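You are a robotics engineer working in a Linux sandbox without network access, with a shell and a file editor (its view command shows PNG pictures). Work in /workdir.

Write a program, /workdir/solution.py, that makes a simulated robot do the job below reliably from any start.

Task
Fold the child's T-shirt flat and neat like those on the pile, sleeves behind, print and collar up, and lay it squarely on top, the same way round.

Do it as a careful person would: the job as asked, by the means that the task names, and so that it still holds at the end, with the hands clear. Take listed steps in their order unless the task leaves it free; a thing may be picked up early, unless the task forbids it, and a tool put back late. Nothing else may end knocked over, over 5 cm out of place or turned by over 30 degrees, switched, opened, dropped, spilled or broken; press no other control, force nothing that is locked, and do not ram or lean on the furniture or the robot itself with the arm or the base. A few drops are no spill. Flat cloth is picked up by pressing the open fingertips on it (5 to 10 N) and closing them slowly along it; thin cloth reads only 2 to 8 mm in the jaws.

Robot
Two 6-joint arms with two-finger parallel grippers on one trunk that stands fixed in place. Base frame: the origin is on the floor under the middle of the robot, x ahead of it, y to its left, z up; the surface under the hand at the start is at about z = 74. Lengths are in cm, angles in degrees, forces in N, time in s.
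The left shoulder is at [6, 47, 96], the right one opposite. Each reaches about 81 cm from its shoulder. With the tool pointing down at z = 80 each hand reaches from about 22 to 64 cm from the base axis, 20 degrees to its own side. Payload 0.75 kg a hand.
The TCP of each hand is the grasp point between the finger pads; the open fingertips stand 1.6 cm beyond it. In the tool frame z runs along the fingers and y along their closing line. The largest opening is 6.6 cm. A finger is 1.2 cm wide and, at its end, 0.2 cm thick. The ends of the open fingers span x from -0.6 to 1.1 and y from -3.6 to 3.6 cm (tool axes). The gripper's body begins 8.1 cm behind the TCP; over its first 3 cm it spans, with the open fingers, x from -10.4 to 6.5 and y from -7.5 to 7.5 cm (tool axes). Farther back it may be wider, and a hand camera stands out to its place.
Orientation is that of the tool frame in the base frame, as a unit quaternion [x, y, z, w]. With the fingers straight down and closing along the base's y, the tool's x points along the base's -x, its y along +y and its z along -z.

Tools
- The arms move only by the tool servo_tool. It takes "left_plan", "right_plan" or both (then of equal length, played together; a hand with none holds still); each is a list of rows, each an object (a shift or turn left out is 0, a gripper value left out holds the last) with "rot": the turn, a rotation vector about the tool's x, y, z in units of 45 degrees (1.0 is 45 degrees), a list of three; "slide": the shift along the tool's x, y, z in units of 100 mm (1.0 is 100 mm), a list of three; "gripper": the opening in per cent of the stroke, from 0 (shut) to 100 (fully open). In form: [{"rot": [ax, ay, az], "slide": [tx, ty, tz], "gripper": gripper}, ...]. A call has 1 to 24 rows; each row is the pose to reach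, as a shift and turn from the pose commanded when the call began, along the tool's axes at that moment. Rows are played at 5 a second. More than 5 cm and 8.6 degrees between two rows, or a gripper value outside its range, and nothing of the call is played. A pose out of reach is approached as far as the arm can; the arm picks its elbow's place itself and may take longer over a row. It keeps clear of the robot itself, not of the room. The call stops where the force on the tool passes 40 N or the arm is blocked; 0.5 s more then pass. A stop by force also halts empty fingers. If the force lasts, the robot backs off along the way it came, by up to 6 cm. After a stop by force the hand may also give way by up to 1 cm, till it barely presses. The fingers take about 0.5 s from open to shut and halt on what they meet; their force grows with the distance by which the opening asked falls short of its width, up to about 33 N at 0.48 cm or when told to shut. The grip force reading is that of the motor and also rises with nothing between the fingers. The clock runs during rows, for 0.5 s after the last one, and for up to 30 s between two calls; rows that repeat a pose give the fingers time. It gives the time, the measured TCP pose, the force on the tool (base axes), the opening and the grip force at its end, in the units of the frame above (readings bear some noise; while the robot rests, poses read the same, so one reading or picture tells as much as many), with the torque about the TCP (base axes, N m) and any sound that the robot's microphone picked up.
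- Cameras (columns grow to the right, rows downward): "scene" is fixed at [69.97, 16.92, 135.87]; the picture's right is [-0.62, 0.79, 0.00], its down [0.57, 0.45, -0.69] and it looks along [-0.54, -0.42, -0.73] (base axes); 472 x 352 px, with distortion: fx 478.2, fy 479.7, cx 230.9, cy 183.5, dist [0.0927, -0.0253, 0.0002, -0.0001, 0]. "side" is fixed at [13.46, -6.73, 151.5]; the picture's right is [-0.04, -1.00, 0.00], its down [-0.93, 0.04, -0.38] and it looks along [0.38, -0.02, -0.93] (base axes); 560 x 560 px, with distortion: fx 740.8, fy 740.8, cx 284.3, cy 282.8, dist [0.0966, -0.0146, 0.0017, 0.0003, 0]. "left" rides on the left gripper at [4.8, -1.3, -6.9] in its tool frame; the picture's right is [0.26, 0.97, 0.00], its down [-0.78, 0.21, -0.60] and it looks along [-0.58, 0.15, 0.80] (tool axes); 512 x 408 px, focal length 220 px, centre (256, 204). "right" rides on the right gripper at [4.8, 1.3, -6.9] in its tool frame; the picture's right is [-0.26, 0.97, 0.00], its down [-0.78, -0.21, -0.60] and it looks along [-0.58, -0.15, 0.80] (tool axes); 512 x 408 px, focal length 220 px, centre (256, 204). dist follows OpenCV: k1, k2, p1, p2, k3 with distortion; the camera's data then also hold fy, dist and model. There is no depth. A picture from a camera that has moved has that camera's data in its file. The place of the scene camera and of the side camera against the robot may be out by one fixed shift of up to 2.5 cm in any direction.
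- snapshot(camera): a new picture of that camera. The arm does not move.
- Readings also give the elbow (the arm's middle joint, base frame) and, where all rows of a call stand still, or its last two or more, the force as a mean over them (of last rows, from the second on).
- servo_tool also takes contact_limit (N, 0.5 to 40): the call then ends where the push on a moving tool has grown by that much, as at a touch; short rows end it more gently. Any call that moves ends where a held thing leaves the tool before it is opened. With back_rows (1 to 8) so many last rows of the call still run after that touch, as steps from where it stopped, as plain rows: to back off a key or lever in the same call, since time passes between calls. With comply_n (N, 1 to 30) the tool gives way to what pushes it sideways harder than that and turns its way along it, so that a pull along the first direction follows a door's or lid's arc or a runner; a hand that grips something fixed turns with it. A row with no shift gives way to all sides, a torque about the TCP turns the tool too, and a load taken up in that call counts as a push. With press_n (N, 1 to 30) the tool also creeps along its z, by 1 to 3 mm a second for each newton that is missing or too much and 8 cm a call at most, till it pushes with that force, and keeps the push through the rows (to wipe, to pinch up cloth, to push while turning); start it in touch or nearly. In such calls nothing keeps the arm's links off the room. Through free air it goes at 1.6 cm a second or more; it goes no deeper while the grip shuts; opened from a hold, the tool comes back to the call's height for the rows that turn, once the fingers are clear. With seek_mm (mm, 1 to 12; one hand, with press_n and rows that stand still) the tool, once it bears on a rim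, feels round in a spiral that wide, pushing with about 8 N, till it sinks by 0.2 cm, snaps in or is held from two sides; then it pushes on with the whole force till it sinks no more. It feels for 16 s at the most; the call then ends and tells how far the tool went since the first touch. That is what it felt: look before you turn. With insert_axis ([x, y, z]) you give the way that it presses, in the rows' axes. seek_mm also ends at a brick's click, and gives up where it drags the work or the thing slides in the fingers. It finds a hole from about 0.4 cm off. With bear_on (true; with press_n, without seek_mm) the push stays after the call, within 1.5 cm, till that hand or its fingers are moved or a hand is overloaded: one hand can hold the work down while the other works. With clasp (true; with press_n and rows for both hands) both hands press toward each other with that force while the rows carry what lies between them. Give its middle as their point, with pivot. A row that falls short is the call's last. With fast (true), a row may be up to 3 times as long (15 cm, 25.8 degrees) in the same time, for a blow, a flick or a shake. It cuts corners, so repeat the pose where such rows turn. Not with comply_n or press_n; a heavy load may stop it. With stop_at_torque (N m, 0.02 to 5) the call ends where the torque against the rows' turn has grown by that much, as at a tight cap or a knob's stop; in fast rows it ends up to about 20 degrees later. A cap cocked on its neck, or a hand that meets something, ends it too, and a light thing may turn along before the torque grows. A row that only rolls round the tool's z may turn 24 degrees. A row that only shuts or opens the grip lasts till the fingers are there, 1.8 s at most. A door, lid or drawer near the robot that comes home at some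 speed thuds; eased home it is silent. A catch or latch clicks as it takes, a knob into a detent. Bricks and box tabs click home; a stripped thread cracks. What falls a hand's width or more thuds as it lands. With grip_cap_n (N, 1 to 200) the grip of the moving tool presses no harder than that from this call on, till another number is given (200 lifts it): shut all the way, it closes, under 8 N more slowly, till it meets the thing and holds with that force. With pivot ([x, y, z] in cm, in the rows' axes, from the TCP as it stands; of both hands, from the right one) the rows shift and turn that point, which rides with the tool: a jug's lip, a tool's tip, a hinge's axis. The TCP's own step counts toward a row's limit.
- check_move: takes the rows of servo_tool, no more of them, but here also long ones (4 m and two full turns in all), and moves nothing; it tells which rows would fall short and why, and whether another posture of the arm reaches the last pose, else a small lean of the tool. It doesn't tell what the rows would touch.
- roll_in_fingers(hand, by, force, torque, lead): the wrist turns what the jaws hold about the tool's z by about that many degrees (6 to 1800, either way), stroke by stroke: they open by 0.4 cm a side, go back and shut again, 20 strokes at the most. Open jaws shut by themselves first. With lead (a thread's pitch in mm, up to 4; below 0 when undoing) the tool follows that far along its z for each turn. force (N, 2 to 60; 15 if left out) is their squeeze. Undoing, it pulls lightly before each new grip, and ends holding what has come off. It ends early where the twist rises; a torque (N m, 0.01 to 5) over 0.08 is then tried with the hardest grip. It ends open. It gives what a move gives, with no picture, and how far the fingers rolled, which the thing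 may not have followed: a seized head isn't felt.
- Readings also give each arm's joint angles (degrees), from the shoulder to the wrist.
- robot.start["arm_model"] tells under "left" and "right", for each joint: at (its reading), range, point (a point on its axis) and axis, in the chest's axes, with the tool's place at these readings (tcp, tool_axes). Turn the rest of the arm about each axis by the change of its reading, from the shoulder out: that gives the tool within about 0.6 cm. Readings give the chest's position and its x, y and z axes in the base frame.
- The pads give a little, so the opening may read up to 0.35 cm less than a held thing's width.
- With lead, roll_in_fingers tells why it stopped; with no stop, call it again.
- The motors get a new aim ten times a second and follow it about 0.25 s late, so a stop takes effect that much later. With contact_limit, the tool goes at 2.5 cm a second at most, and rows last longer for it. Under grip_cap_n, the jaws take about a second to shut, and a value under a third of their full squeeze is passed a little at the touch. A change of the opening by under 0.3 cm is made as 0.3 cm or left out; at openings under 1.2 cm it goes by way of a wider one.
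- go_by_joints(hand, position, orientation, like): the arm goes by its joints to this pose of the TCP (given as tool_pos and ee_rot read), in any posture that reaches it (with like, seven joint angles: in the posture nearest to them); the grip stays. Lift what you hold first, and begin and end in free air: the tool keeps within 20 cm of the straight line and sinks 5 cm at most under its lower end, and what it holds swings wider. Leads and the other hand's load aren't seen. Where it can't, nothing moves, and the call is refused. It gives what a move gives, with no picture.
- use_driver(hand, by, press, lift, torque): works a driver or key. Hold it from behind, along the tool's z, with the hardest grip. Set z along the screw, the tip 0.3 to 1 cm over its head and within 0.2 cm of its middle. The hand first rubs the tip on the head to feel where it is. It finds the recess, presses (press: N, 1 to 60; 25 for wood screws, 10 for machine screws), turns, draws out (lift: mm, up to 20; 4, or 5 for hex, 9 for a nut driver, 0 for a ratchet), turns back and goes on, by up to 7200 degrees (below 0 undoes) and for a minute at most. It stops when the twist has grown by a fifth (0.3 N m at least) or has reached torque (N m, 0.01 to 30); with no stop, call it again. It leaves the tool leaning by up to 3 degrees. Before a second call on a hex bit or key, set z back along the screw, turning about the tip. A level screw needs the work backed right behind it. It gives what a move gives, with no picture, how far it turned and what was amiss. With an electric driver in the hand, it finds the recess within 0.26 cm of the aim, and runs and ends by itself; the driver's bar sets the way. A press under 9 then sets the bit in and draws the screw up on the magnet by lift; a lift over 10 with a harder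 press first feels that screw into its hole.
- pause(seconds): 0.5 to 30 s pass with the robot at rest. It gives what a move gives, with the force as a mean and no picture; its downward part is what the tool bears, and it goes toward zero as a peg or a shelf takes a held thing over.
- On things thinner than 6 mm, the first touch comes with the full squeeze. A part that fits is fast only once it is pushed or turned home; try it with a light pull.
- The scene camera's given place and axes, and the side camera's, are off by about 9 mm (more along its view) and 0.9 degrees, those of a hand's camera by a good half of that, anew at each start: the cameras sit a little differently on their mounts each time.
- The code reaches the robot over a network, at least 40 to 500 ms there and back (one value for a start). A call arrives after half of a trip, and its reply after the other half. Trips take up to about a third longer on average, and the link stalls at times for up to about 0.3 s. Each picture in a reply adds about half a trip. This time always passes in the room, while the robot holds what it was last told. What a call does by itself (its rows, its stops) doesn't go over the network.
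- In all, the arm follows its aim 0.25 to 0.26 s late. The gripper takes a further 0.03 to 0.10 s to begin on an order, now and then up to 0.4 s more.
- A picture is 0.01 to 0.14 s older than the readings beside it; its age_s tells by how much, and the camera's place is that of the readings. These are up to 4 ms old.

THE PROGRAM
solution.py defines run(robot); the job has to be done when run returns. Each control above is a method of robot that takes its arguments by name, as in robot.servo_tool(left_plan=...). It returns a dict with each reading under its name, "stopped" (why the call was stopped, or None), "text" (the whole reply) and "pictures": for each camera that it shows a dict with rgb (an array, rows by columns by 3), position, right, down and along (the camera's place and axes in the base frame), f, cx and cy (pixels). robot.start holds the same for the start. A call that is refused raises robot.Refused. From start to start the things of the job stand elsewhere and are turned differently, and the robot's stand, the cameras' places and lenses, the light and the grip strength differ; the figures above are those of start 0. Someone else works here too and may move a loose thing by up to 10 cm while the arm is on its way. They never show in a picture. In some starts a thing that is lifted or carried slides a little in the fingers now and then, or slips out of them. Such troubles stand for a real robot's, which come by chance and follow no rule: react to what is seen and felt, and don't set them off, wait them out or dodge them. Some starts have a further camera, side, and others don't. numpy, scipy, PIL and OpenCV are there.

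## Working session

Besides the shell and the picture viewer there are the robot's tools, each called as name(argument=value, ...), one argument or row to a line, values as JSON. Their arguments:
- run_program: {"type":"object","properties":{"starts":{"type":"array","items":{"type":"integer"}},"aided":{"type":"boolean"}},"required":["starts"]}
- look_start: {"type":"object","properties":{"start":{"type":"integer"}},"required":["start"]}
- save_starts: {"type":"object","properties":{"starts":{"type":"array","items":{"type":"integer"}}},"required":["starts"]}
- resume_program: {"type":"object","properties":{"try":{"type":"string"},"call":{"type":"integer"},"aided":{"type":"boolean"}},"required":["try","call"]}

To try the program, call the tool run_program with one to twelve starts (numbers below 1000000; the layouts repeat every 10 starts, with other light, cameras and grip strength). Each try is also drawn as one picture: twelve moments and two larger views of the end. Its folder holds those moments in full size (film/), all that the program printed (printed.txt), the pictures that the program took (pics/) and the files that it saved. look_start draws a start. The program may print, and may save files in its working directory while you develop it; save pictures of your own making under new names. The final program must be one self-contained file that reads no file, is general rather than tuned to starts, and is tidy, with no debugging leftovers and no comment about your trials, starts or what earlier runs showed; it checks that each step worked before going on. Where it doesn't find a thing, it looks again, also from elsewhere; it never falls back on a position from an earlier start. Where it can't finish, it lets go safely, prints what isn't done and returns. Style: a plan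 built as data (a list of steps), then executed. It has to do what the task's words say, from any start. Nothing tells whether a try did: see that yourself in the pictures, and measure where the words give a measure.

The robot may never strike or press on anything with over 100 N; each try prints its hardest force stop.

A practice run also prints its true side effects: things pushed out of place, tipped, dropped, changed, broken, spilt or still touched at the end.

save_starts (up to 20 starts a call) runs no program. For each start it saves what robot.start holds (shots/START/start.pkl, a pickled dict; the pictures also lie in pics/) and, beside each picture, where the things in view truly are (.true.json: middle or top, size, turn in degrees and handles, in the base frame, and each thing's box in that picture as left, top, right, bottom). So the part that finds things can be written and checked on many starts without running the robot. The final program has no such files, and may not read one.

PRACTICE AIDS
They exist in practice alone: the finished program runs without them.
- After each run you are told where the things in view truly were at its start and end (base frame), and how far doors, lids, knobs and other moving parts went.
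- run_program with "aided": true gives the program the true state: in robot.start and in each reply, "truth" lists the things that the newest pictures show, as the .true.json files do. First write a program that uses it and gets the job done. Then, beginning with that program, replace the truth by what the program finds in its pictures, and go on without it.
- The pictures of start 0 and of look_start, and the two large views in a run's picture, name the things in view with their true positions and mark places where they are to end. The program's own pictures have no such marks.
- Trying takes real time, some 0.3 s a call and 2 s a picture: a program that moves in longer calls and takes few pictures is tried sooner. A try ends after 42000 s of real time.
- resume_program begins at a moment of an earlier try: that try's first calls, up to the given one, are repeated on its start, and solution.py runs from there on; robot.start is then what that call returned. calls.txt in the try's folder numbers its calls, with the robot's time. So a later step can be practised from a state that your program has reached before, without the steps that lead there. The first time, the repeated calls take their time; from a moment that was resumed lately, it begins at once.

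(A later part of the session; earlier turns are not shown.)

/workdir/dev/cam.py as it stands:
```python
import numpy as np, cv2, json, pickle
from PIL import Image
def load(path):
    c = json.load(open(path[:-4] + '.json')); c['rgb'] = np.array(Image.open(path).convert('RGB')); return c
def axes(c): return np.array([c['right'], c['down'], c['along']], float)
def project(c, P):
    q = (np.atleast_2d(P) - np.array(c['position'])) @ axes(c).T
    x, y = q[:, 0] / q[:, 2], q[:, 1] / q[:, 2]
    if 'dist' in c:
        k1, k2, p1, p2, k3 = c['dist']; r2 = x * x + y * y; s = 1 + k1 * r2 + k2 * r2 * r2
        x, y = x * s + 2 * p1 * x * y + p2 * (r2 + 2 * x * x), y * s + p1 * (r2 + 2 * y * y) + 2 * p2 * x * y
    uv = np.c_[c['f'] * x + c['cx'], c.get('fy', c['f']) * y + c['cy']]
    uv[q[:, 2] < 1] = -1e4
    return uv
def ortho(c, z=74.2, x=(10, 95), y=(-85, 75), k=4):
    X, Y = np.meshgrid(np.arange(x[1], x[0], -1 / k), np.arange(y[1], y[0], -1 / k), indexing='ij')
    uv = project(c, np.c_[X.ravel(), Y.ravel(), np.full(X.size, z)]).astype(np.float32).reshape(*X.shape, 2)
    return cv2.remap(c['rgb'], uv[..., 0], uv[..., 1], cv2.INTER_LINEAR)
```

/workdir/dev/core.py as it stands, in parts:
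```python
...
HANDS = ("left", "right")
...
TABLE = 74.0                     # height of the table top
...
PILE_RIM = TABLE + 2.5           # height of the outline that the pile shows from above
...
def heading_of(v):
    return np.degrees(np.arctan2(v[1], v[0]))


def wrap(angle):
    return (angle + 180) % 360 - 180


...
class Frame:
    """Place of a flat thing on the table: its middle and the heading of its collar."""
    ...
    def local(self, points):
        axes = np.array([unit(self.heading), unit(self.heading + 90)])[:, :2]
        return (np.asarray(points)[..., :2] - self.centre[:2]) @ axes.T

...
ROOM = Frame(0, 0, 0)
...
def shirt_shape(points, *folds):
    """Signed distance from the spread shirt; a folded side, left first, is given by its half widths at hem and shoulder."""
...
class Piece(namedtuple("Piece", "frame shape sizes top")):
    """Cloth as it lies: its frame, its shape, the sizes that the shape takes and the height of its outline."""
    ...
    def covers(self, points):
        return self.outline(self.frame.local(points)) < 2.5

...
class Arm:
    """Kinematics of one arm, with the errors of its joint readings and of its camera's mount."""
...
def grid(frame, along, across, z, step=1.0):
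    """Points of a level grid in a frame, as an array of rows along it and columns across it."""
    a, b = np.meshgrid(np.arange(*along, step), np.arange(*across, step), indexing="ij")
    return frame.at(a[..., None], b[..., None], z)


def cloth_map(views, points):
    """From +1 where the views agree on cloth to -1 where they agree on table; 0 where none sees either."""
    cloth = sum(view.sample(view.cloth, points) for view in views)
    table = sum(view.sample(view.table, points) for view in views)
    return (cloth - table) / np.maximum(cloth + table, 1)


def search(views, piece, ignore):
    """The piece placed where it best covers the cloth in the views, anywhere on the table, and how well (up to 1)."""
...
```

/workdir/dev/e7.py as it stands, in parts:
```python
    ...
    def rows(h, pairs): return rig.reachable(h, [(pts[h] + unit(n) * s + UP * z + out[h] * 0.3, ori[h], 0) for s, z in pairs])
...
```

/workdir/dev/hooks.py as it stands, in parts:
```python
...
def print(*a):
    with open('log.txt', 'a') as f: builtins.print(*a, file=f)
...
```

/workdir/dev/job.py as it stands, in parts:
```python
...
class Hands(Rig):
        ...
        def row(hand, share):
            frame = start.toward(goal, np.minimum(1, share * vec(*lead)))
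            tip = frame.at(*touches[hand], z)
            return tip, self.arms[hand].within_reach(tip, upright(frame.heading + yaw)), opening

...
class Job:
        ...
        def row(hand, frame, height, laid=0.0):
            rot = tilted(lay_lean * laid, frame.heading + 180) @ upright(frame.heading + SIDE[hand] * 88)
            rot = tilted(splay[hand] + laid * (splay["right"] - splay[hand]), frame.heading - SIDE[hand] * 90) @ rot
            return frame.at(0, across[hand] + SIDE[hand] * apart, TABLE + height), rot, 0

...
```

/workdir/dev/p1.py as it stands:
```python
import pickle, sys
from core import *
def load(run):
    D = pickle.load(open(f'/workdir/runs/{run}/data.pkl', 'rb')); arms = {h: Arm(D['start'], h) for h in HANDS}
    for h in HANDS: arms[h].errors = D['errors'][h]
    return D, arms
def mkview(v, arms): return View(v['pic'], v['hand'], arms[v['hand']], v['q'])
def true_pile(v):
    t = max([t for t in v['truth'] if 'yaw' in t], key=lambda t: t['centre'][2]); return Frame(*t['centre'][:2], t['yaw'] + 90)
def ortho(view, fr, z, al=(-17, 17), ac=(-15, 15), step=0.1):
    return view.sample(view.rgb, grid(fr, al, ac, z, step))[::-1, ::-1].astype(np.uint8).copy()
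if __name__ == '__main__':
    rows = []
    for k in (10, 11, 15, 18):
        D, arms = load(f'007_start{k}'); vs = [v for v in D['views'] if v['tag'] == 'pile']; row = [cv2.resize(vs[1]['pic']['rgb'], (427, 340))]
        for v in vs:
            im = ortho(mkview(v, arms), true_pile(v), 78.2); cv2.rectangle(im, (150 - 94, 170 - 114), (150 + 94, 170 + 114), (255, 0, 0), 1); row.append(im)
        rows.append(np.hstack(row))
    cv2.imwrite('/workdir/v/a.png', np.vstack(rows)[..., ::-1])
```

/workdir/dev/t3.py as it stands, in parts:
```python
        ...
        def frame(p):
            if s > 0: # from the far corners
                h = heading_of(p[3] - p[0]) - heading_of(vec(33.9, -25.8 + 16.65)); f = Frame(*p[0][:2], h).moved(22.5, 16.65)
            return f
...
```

View /tmp/c.png

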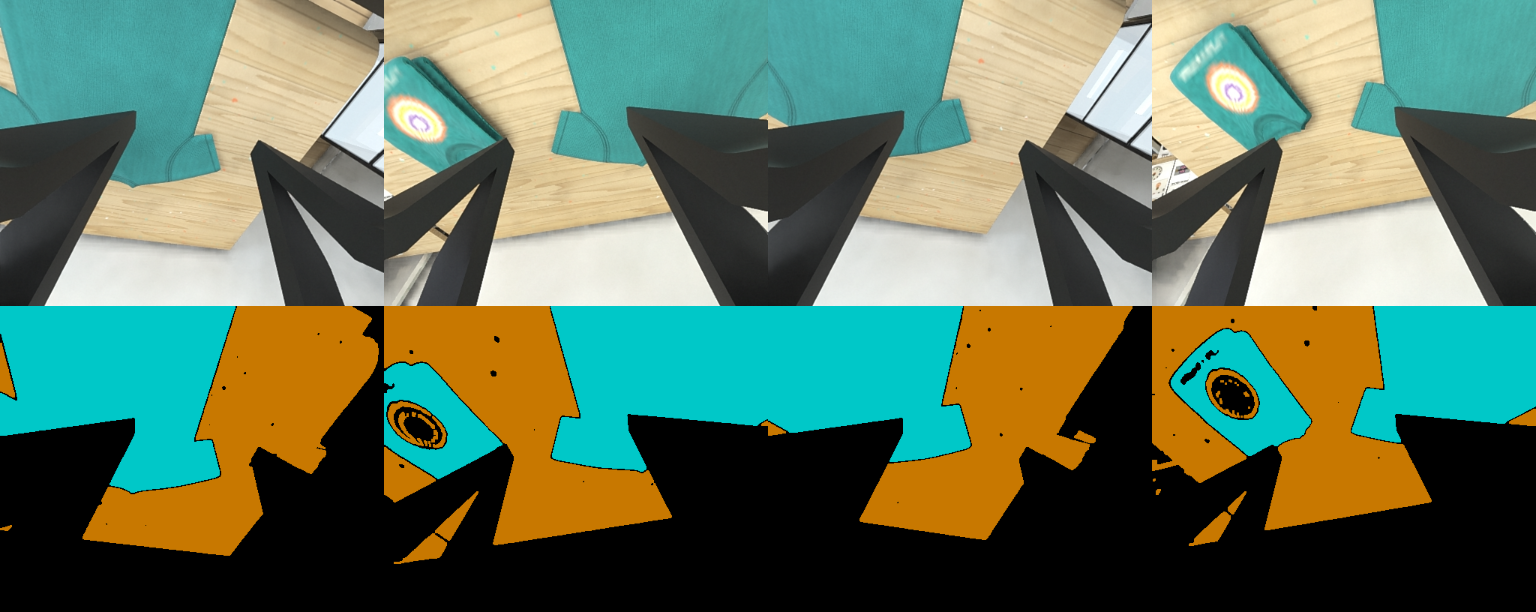

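View /tmp/ab.png

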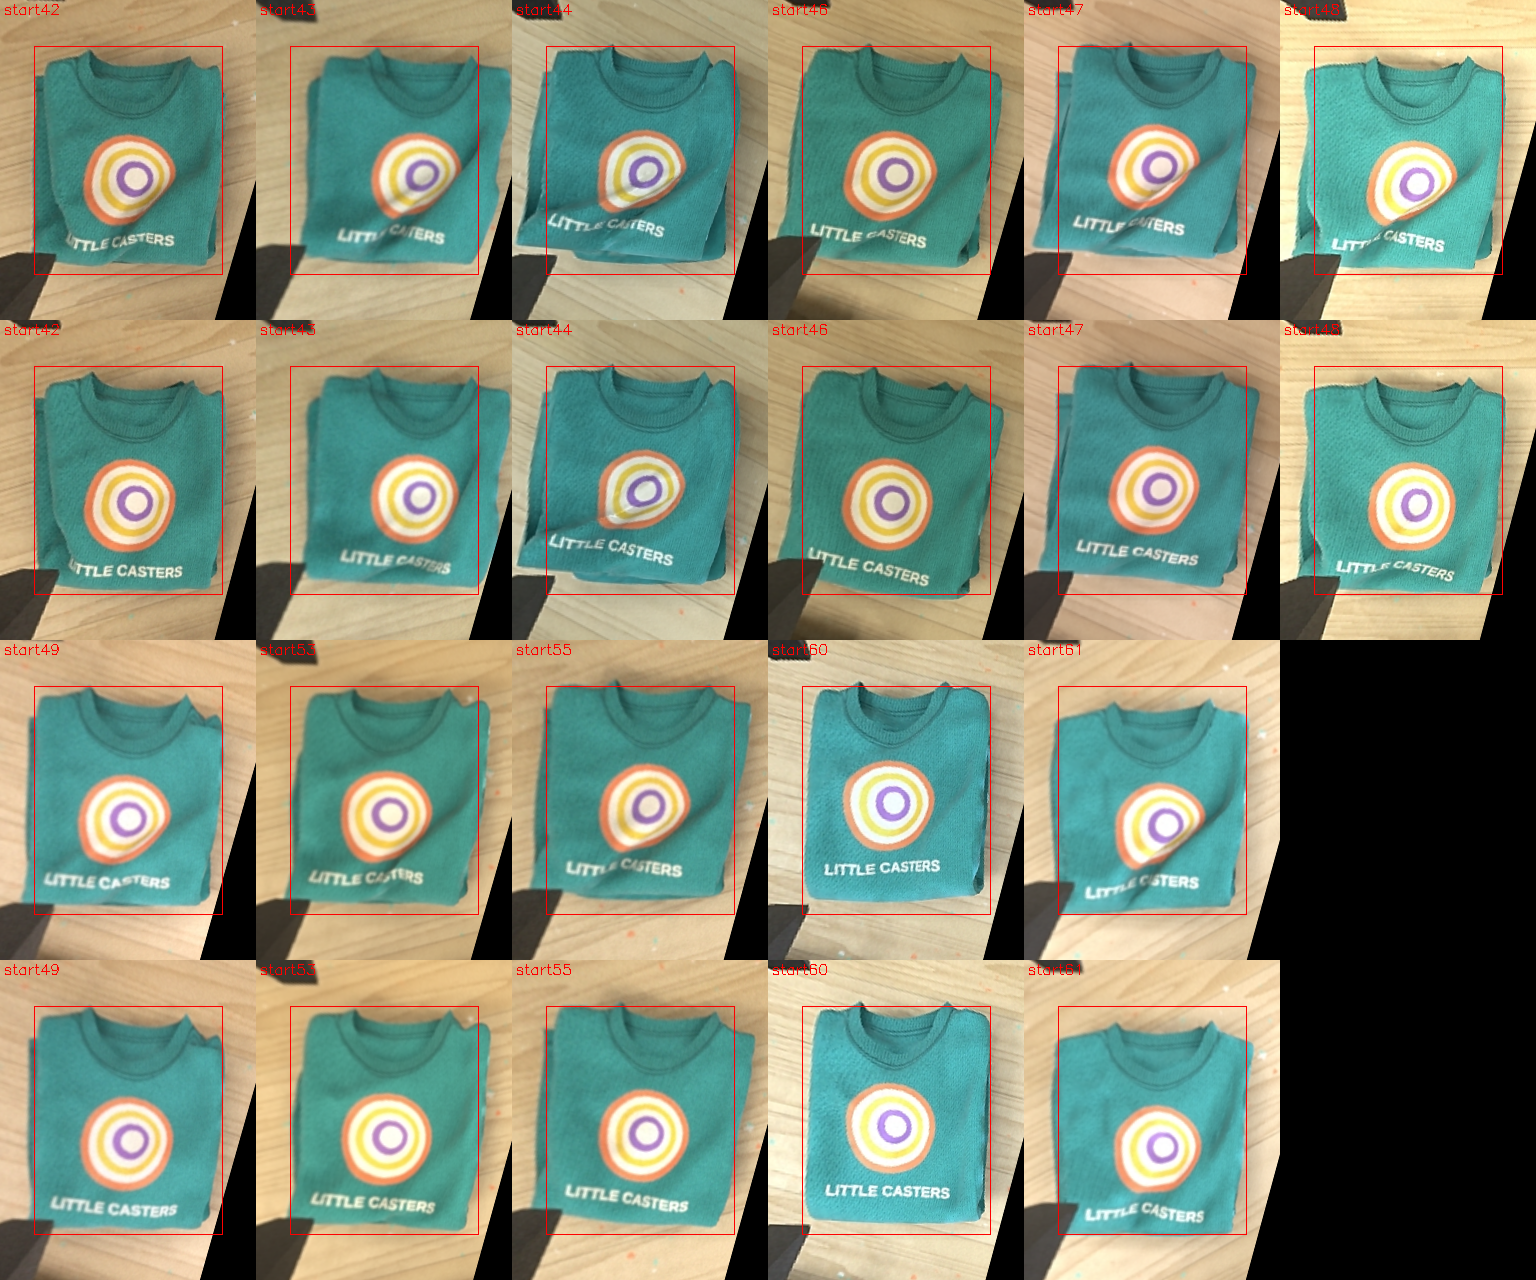

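```bash
cd /workdir/dev && grep -h -m2 SEARCH ../runs/01[0-3]_*/log.txt | paste - - | awk '{print $NF}' | sort | tr '\n' ' '; python3 - <<'E'
from p1 import *
from job_ns import * if False else None
E
cat > s1.py <<'E'
from p1 import *
import glob, os
ims = []
for run in ['013_start50', '013_start60', '013_start46', '013_start43']:
    D, _ = load(run); arms = {h: Arm(D['start'], h) for h in HANDS}
    vs = [mkview(v, arms) for v in D['views'][:4]]
    print(run, {h: np.round(D['errors'][h][:6], 1) for h in HANDS})
    P = grid(ROOM, (0, 90), (-80, 70), TABLE + .3, 0.25); col = []
    for use in (vs[2:], vs):
        m = cloth_map(use, P); im = np.dstack([(m < 0) * -m * 200, np.abs(m) * 150, (m > 0) * m * 200]).astype(np.uint8)[::-1, ::-1].copy(); col.append(im)
        pile, ps = search(use, Piece(None, printed_shape, (), PILE_RIM), nowhere); s, sc = search(use, Piece(None, shirt_shape, (), TABLE + .3), pile.covers)
        print('  ', pile.frame.centre, pile.frame.heading, round(ps, 2), s.frame.centre, s.frame.heading, round(sc, 2))
    ims.append(np.hstack(col))
cv2.imwrite('/tmp/c.png', np.vstack(ims)[..., ::-1])
E
python3 s1.py
```

```text
0.55 0.57 0.57 0.57 0.57 0.57 0.57 0.57 0.57 0.58 0.58 0.58 0.58 0.58 0.59 0.59 0.59 0.6 0.6 0.61 0.61 0.61 0.61 0.61 0.6174526810646057 0.62 0.62 0.64 0.64 0.64 0.65 0.66 0.67 0.68 0.68 0.68 0.7 0.7260786294937134 0.7613909244537354 0.7680060267448425 0.799244225025177 0.8141511678695679 0.8185674548149109 0.8226268291473389 0.8257800340652466 0.8311405777931213 0.8329313397407532 0.8466427326202393 013_start50 {'left': array([-0.7,  0.4, -0.4,  2.7,  2.1,  0.6]), 'right': array([ 1.1, -1.1, -0.1, -3.4,  1.1, -0.7])}
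   [ 41. -49.   0.] 15 0.66 [51. -3.  0.] -70 0.57
   [ 41. -49.   0.] 10 0.64 [45. -2.  0.] 0 0.7
013_start60 {'left': array([-1.7,  0. , -0.9,  2.2,  3.9,  2.7]), 'right': array([ 0.9, -1.4,  2.6, -0.5, -4.4, -1.6])}
   [ 41. -48.   0.] 15 0.73 [44. -2.  0.] 0 0.59
   [ 41. -48.   0.] 15 0.73 [44. -3.  0.] 0 0.72
013_start46 {'left': array([ 0.8, -0.3,  0.1, -1.2, -1.1, -2. ]), 'right': array([ 0.1, -0.6,  0.7,  0.2, -1.2,  0. ])}
   [ 39. -53.   0.] 20 0.7 [45. -8.  0.] 5 0.61
   [ 39. -53.   0.] 20 0.79 [45. -8.  0.] 0 0.82
013_start43 {'left': array([ 2.5, -0.1,  0. , -6.4, -0.4, -0.5]), 'right': array([ 0.1, -0.5,  0.2,  0.1,  0.7,  2.7])}
   [ 43. -40.   0.] -15 0.84 [41.  6.  0.] 10 0.55
   [ 43. -40.   0.] -15 0.83 [43.  7.  0.] 10 0.66  File "<stdin>", line 2
    from job_ns import * if False else None
                         ^^
SyntaxError: invalid syntax
```

View /tmp/c.png

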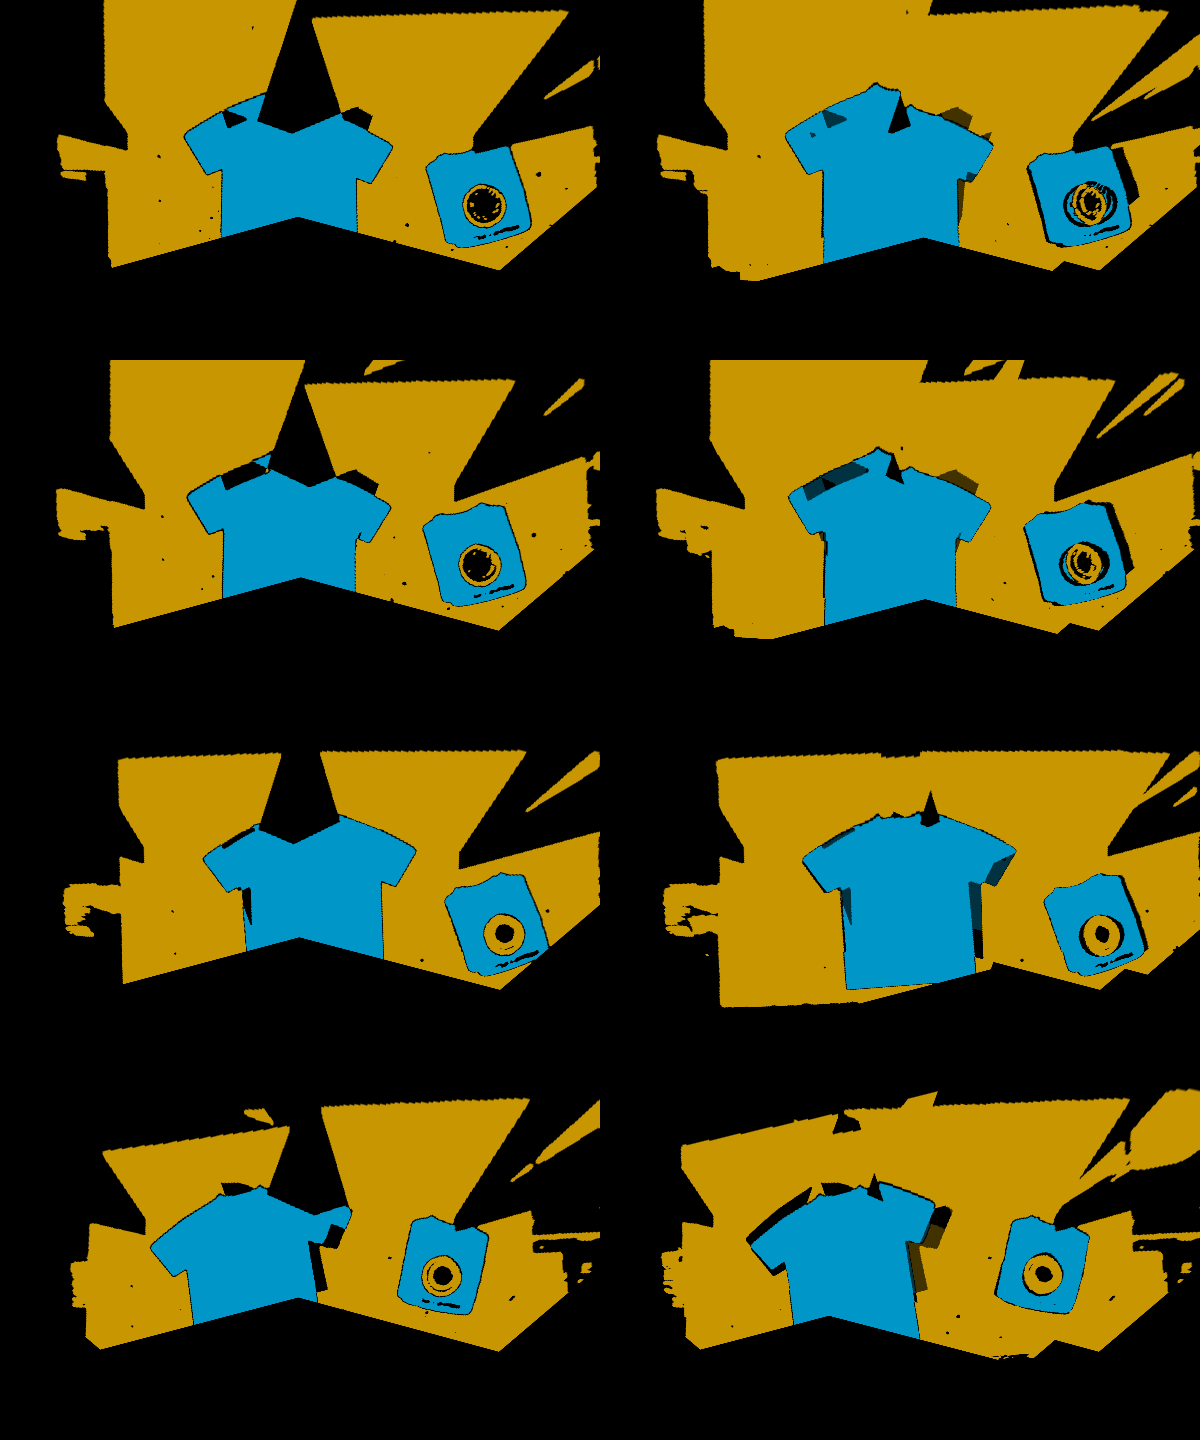

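```bash
cd /workdir/dev && cat > s2.py <<'E'
from p1 import *
import glob, os
from cal1 import frame as tframe
patch = grid(ROOM, (-34, 35), (-34, 35), TABLE + .3); H = np.arange(-180, 180, 5)
pats = []
for h in H:
    d = shirt_shape(Frame(0, 0, h).local(patch).reshape(-1, 2)).reshape(patch.shape[:2]); p = np.where(d < 0, 1, np.where(d < 5, -1, 0)).astype(np.float32); pats.append(p / np.abs(p).sum())
res = []
for run in sorted(os.path.basename(p) for p in glob.glob('../runs/01[1-3]_*')):
    D, _ = load(run); arms = {h: Arm(D['start'], h) for h in HANDS}
    vs = [mkview(v, arms) for v in D['views'][:4]]; hem, u, v = tframe(D['views'][0]['truth'] if any('own_corners' in t for t in D['views'][0]['truth']) else D['start']['truth']); th = heading_of(u)
    P = grid(ROOM, (-20, 130), (-120, 120), TABLE + .3); row = []
    for use in (vs[2:], vs):
        pile, ps = search(use, Piece(None, printed_shape, (), PILE_RIM), nowhere)
        m = cloth_map(use, P).astype(np.float32); m[pile.covers(P.reshape(-1, 3)).reshape(m.shape)] = 0
        A = [cv2.matchTemplate(m, p, cv2.TM_CCORR) for p in pats]; B = [cv2.matchTemplate(np.abs(m), np.abs(p), cv2.TM_CCORR) for p in pats]
        for b in (0, 0.5, 0.67):
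            s = np.array([((a - b * c) / (1 - b)).max() for a, c in zip(A, B)]); ok = np.abs(wrap(H - th)) < 25
            row += [s[ok].max(), s[ok].max() - s[~ok].max()]
    res.append(row); print(run, np.round(row, 2))
print(np.round(np.min(res, 0), 2)); print(np.round(np.mean(res, 0), 2))
E
timeout 560 python3 s2.py
```

```text
011_start20 [0.57 0.01 0.52 0.11 0.47 0.22 0.58 0.02 0.52 0.13 0.47 0.25]
011_start21 [0.64 0.05 0.6  0.19 0.56 0.34 0.7  0.05 0.63 0.16 0.57 0.27]
011_start22 [0.68 0.11 0.66 0.28 0.64 0.45 0.86 0.17 0.8  0.37 0.73 0.57]
011_start23 [0.57 0.02 0.54 0.11 0.5  0.21 0.7  0.07 0.63 0.18 0.56 0.3 ]
011_start24 [0.64 0.09 0.61 0.26 0.58 0.4  0.82 0.13 0.77 0.32 0.72 0.52]
011_start25 [0.6  0.03 0.57 0.16 0.54 0.28 0.8  0.18 0.78 0.42 0.76 0.64]
011_start26 [0.61 0.03 0.57 0.15 0.53 0.26 0.72 0.11 0.67 0.29 0.62 0.48]
011_start27 [0.58 0.06 0.56 0.22 0.53 0.38 0.78 0.15 0.75 0.37 0.71 0.57]
011_start28 [0.7  0.1  0.67 0.28 0.64 0.46 0.81 0.16 0.75 0.35 0.7  0.55]
011_start29 [0.58 0.05 0.56 0.17 0.53 0.27 0.79 0.13 0.74 0.3  0.69 0.49]
011_start31 [0.62 0.06 0.59 0.22 0.57 0.37 0.73 0.06 0.67 0.19 0.61 0.33]
011_start35 [0.59 0.04 0.57 0.18 0.54 0.31 0.7  0.12 0.67 0.33 0.64 0.55]
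012_start30 [0.57 0.02 0.53 0.1  0.49 0.18 0.75 0.1  0.66 0.25 0.59 0.42]
012_start32 [0.68 0.08 0.67 0.25 0.65 0.42 0.82 0.17 0.79 0.39 0.75 0.62]
012_start33 [0.58 0.05 0.55 0.17 0.52 0.3  0.73 0.04 0.63 0.12 0.53 0.21]
012_start34 [0.64 0.1  0.62 0.28 0.6  0.44 0.77 0.11 0.73 0.3  0.69 0.5 ]
012_start36 [0.61 0.06 0.56 0.2  0.52 0.34 0.74 0.12 0.7  0.32 0.65 0.53]
012_start37 [0.58 0.06 0.55 0.24 0.52 0.42 0.69 0.13 0.66 0.36 0.62 0.53]
012_start38 [0.67 0.06 0.64 0.2  0.61 0.35 0.82 0.16 0.75 0.33 0.69 0.5 ]
012_start39 [0.57 0.06 0.55 0.2  0.52 0.34 0.71 0.08 0.67 0.25 0.62 0.42]
012_start40 [0.59 0.02 0.54 0.12 0.49 0.21 0.74 0.05 0.64 0.15 0.54 0.25]
012_start41 [0.61 0.08 0.58 0.25 0.56 0.43 0.71 0.1  0.68 0.31 0.66 0.52]
012_start45 [0.6  0.04 0.56 0.19 0.52 0.35 0.69 0.11 0.66 0.33 0.62 0.55]
012_start51 [0.61 0.05 0.57 0.19 0.54 0.34 0.75 0.11 0.7  0.29 0.67 0.47]
013_start42 [0.68 0.07 0.66 0.22 0.64 0.38 0.8  0.16 0.76 0.39 0.73 0.61]
013_start43 [0.55 0.04 0.52 0.16 0.49 0.28 0.66 0.08 0.6  0.21 0.53 0.36]
013_start44 [0.65 0.1  0.63 0.3  0.61 0.49 0.76 0.11 0.72 0.29 0.68 0.48]
013_start46 [0.61 0.04 0.57 0.15 0.54 0.25 0.82 0.17 0.77 0.38 0.72 0.59]
013_start47 [0.57 0.04 0.56 0.18 0.55 0.31 0.71 0.1  0.68 0.31 0.66 0.53]
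013_start48 [0.66 0.1  0.63 0.28 0.61 0.46 0.83 0.18 0.77 0.35 0.7  0.53]
013_start49 [0.57 0.05 0.55 0.18 0.53 0.31 0.71 0.06 0.66 0.21 0.62 0.35]
013_start50 [ 0.56 -0.01  0.51  0.09  0.46  0.17  0.7   0.02  0.61  0.1   0.52  0.19]
013_start53 [0.57 0.04 0.54 0.18 0.52 0.32 0.71 0.09 0.65 0.24 0.59 0.4 ]
013_start55 [0.58 0.02 0.55 0.11 0.52 0.21 0.66 0.04 0.61 0.2  0.55 0.36]
013_start60 [0.59 0.03 0.56 0.14 0.53 0.25 0.72 0.08 0.65 0.24 0.6  0.39]
013_start61 [0.62 0.08 0.6  0.27 0.57 0.45 0.72 0.11 0.68 0.31 0.64 0.51]
[ 0.55 -0.01  0.51  0.09  0.46  0.17  0.58  0.02  0.52  0.1   0.47  0.19]
[0.61 0.05 0.58 0.19 0.55 0.33 0.74 0.11 0.69 0.28 0.64 0.45]
```

```bash
cd /workdir/dev && R=17 N=256 python3 look.py /tmp/a.png 6 'half look' 013_start42 013_start43 013_start44 013_start46 013_start47 013_start48 013_start49 013_start53 013_start55 013_start60 013_start61 && R=26 N=256 python3 look.py /tmp/b.png 6 'strip look' 013_start42 013_start43 013_start44 013_start46 013_start47 013_start48 013_start49 013_start53 013_start55 013_start60 013_start61 && python3 -c "
import cv2, numpy as np
a, b = cv2.imread('/tmp/a.png'), cv2.imread('/tmp/b.png'); print(a.shape, b.shape); cv2.imwrite('/tmp/ab.png', np.vstack([b[:256], a[:256], b[256:], a[256:]]))"
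```

```text
(512, 1536, 3) (512, 1536, 3)
```

View /tmp/ab.png

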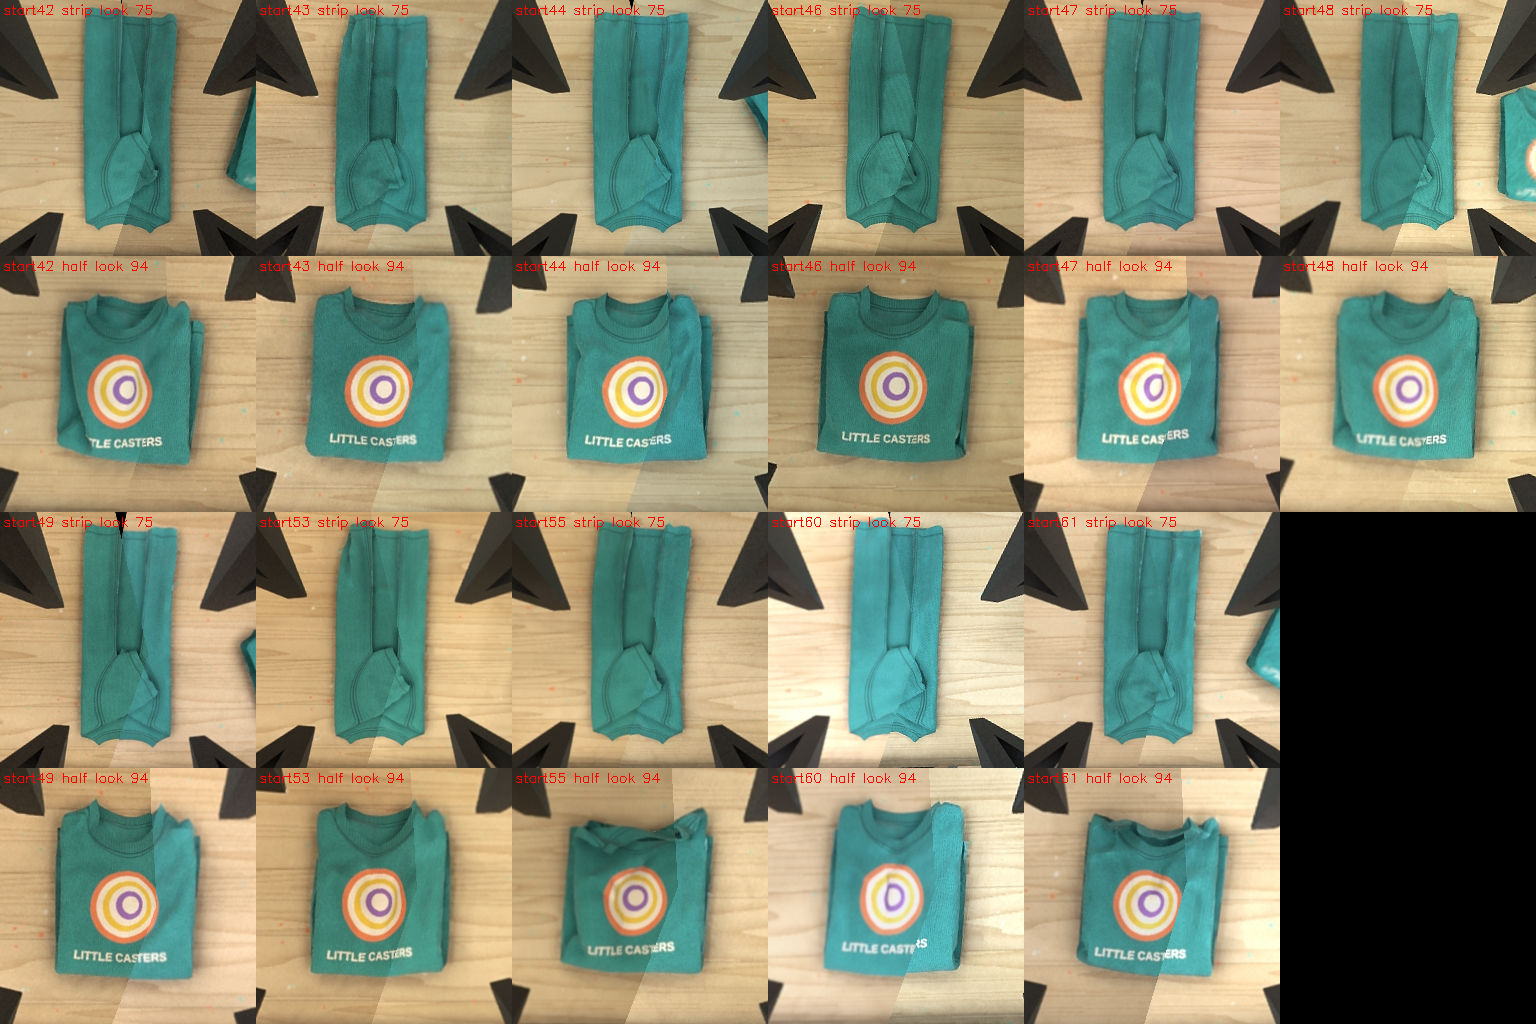

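```bash
cd /workdir/dev && cat > raw.py <<'E'
"""usage: raw.py out width 'tag regex' runs -> one row of raw pictures a run"""
import sys, re
from p1 import *
W = int(sys.argv[2]); rows = []
for run in sys.argv[4:]:
    D, arms = load(run); row = []
    for v in D['views']:
        if re.search(sys.argv[3], v['tag'] + ' ' + v['hand']):
            im = cv2.resize(v['pic']['rgb'], (W, W * 408 // 512), interpolation=cv2.INTER_AREA); cv2.putText(im, f"{run[9:]} {v['tag']} {v['hand'][0]}", (3, 12), 0, 0.42, (255, 0, 0), 1); row.append(im)
    rows.append(row)
n = max(map(len, rows)); cv2.imwrite(sys.argv[1], np.vstack([np.hstack(r + [np.zeros_like(r[0])] * (n - len(r))) for r in rows])[..., ::-1])
E
python3 raw.py /tmp/a.png 256 'half (pinched|release|look)' 013_start55 013_start61 012_start33 013_start42 013_start48 013_start49 013_start53; for r in 013_start55 013_start61 013_start42 013_start49 013_start53; do echo $r; grep -E 'half (carry|release)|PINCH half' ../runs/$r/log.txt | cut -c1-300 | grep -v FIT; done
```

```text
013_start55
PINCH half pinch True {'left': 0.71, 'right': 0.71}
[85] half carry t=141.5 real=155 | l p=[25.4 5.1 97.5] e=[ 0.2 0.1 -0.5] re=[ 1. 0.6 -0. ] F=[1.2, -3.3, -6.4] w=0.62 g=5.1 | r p=[24.1 -8.2 97.9] e=[-0.7 -0.4 -0.1] re=[-0.9 0.1 0.1] F=[2.0, 3.0, -6.9] w=0.62 g=6.8
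[88] half carry t=146.4 real=156 | l p=[43.4 3.5 77.1] e=[-0.1 -0.1 0.7] re=[-0. -0.1 -0.2] F=[-13.4, 9.0, 2.7] w=0.6 g=4.7 | r p=[42.1 -9.3 77.3] e=[-0.7 -0.2 0.9] re=[-0.3 -0.5 -0.1] F=[-9.8, -5.7, 3.0] w=0.6 g=6.7
[89] half carry t=148.2 real=78 | l p=[43.5 3.5 76.4] e=[-0. -0.1 0. ] re=[-0.1 0. -0.4] F=[-7.5, 4.8, 3.5] w=0.62 g=5.3 | r p=[42.9 -9.1 76.5] e=[0.1 0.1 0.1] re=[-0. -0.5 -0.1] F=[-9.9, -5.9, 4.4] w=0.48 g=21.8
RELEASE half release TRUE corners [[46.3, 1.1], [45.5, -6.2], [41.4, 2.3], [42.6, -5.7]] neck [41.5, -2.8, 77.4] top 79.1 open 0.24
[92] half release t=152.0 real=104 | l p=[47.9 3.6 81.7] e=[-0.1 0.3 -2.1] re=[ 0.9 1.9 -0.2] F=[2.9, -1.7, -6.0] w=2.99 g=0.0 | r p=[47.1 -9.6 82.1] e=[-0.2 -0.2 -1.7] re=[-0.8 1.1 0.1] F=[0.1, 0.6, -6.1] w=3.04 g=0.1
013_start61
PINCH half pinch True {'left': 0.48, 'right': 0.45}
[85] half carry t=150.2 real=175 | l p=[25. 5.7 97.5] e=[-0.1 0.2 -0.5] re=[ 1.3 -0.1 -0.2] F=[0.4, -1.6, -7.3] w=0.48 g=32.8 | r p=[24.6 -7.5 97.2] e=[-0.2 -0.2 -0.8] re=[-0.4 0.1 0.1] F=[1.2, 2.7, -7.0] w=0.45 g=33.3
[88] half carry t=155.4 real=165 | l p=[43.8 6. 77.1] e=[-0.3 -0. 0.7] re=[ 0.2 -0.4 -0.4] F=[-12.7, 8.8, 2.1] w=0.48 g=33.0 | r p=[43. -6.5 76.9] e=[-0.3 0.2 0.5] re=[ 0.4 -0.3 0.2] F=[-9.5, -5.6, 4.1] w=0.45 g=33.3
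[89] half carry t=156.7 real=68 | l p=[44.1 5.9 76.4] e=[-0. -0.1 0. ] re=[ 0.1 -0.3 -0.4] F=[-13.8, 8.0, 4.4] w=0.48 g=32.9 | r p=[43.2 -6.6 76.5] e=[-0.1 0.1 0.1] re=[ 0.4 -0. 0.4] F=[-9.9, -5.6, 4.4] w=0.45 g=33.0
RELEASE half release TRUE corners [[47.8, 2.5], [46.1, -3.9], [42.2, 5.4], [42.5, -2.5]] neck [42.2, 0.5, 77.2] top 79.0 open 0.25
[92] half release t=160.8 real=135 | l p=[48.4 6. 81.9] e=[-0.2 0.3 -1.9] re=[ 0.8 1.3 -0.1] F=[1.0, -1.6, -6.7] w=2.97 g=0.0 | r p=[47.5 -7.3 81.9] e=[-0.3 -0.3 -1.9] re=[-0.2 1.5 0. ] F=[2.2, 2.2, -6.0] w=2.97 g=0.1
013_start42
PINCH half pinch True {'left': 0.47, 'right': 0.5}
[85] half carry t=109.8 real=170 | l p=[25. 4.5 97.3] e=[-0.2 -0.2 -0.7] re=[ 1.6 0.3 -0.4] F=[0.6, -1.5, -6.4] w=0.47 g=32.4 | r p=[24.2 -7.8 97.4] e=[-0.6 -0.1 -0.6] re=[-0.6 -0.1 0.1] F=[0.2, 1.3, -6.5] w=0.5 g=23.0
[88] half carry t=113.5 real=196 | l p=[43.8 4.7 77.3] e=[-0.4 -0.4 0.9] re=[ 0.5 -0.4 -0.5] F=[-14.6, 8.1, 3.1] w=0.47 g=31.9 | r p=[42.7 -7.2 76.8] e=[-0.5 0.1 0.4] re=[ 0.3 -0.6 0.1] F=[-10.2, -5.7, 4.5] w=0.47 g=22.5
[89] half carry t=114.5 real=58 | l p=[43.9 5. 76.4] e=[-0.2 -0.1 0. ] re=[ 0.5 -0.1 -0.8] F=[-12.4, 7.2, 3.8] w=0.47 g=31.6 | r p=[43. -7.1 76.4] e=[-0.2 0.2 -0. ] re=[ 0.3 -0.3 0.3] F=[-10.2, -6.4, 4.1] w=0.47 g=22.6
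RELEASE half release TRUE corners [[47.5, 2.5], [45.9, -4.1], [41.2, 5.0], [42.7, -0.7]] neck [42.3, 0.7, 78.2] top 79.1 open 0.24
[92] half release t=117.3 real=119 | l p=[48.8 5. 82.3] e=[ 0.2 0.3 -1.5] re=[ 0.8 0.8 -0.1] F=[18.6, -12.7, -5.5] w=2.99 g=0.1 | r p=[47.2 -7.6 82. ] e=[-0.5 -0. -1.8] re=[-0.5 1.5 0.2] F=[3.9, 2.6, -7.2] w=2.99 g=0.0
013_start49
PINCH half pinch True {'left': 0.49, 'right': 0.48}
[85] half carry t=151.0 real=163 | l p=[25.1 5.1 97.5] e=[-0. 0.2 -0.5] re=[ 1.2 0.2 -0.3] F=[0.2, -2.9, -7.2] w=0.48 g=33.2 | r p=[23.4 -8.4 97.4] e=[-1.5 -0.4 -0.6] re=[-0.5 0.3 0.1] F=[1.2, 2.7, -5.9] w=0.46 g=32.8
[88] half carry t=156.1 real=163 | l p=[44.2 3.4 77. ] e=[ 0. -0. 0.6] re=[ 0.1 -0.2 -0.4] F=[-14.3, 8.5, 2.4] w=0.48 g=33.2 | r p=[42.1 -9.2 77.2] e=[-1.6 0.2 0.8] re=[ 0.4 -0.3 -0. ] F=[-10.4, -5.8, 3.7] w=0.46 g=33.3
[89] half carry t=157.5 real=67 | l p=[44.1 3.3 76.4] e=[-0.1 -0. 0. ] re=[ 0.2 0.1 -0.7] F=[-11.4, 7.8, 4.5] w=0.48 g=33.8 | r p=[43.6 -9.4 76.5] e=[-0.1 0.1 0.1] re=[ 0.6 -0.3 -0. ] F=[-10.4, -5.2, 3.4] w=0.46 g=32.6
RELEASE half release TRUE corners [[47.6, 0.3], [46.8, -6.2], [42.1, 2.5], [44.9, -2.3]] neck [43.1, -2.1, 77.5] top 78.9 open 0.25
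[92] half release t=161.6 real=124 | l p=[48.8 3.5 81.7] e=[ 0.1 0.3 -2.1] re=[1.1 1.5 0.1] F=[3.6, -3.6, -6.2] w=3.0 g=0.1 | r p=[ 48. -10.1 81.6] e=[-0.2 -0.5 -2.2] re=[-0.5 1.6 -0. ] F=[1.8, 1.6, -6.9] w=3.02 g=0.0
013_start53
PINCH half pinch True {'left': 0.51, 'right': 0.51}
[85] half carry t=109.9 real=186 | l p=[25.2 5.1 97.3] e=[-0. 0.1 -0.7] re=[ 1.3 0.2 -0.1] F=[1.0, -3.4, -5.8] w=0.51 g=32.1 | r p=[24.3 -7.9 97.4] e=[-0.4 -0.1 -0.6] re=[-1. 0.3 0.2] F=[1.3, 2.4, -6.6] w=0.47 g=32.3
[88] half carry t=113.6 real=201 | l p=[43.6 4.7 77.1] e=[-0.5 -0.4 0.7] re=[ 0.2 -0.1 -0.3] F=[-12.6, 6.8, 2.9] w=0.51 g=32.5 | r p=[42.9 -7.6 77.1] e=[-0.4 0.1 0.7] re=[ 0.3 -0.1 0. ] F=[-10.0, -5.1, 3.5] w=0.47 g=32.1
[89] half carry t=114.6 real=61 | l p=[44. 4.9 76.4] e=[-0.1 -0.2 0. ] re=[ 0.1 0.1 -0.7] F=[-10.6, 5.8, 2.6] w=0.51 g=31.8 | r p=[43.2 -7.6 76.4] e=[-0.1 0.1 0. ] re=[0.4 0. 0.1] F=[-10.1, -5.8, 4.3] w=0.47 g=32.2
RELEASE half release TRUE corners [[47.7, 3.6], [46.3, -4.1], [41.0, 3.1], [44.2, 0.0]] neck [42.7, 0.2, 78.0] top 79.2 open 0.24
[92] half release t=117.2 real=116 | l p=[48.8 5.1 82.1] e=[ 0.2 0.3 -1.7] re=[0.4 1.3 0.2] F=[16.6, -10.0, -4.4] w=2.96 g=0.0 | r p=[47.2 -8.4 81.9] e=[-0.6 -0.4 -1.9] re=[-0.5 1.5 0.5] F=[0.9, 0.4, -7.8] w=3.0 g=0.0
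```

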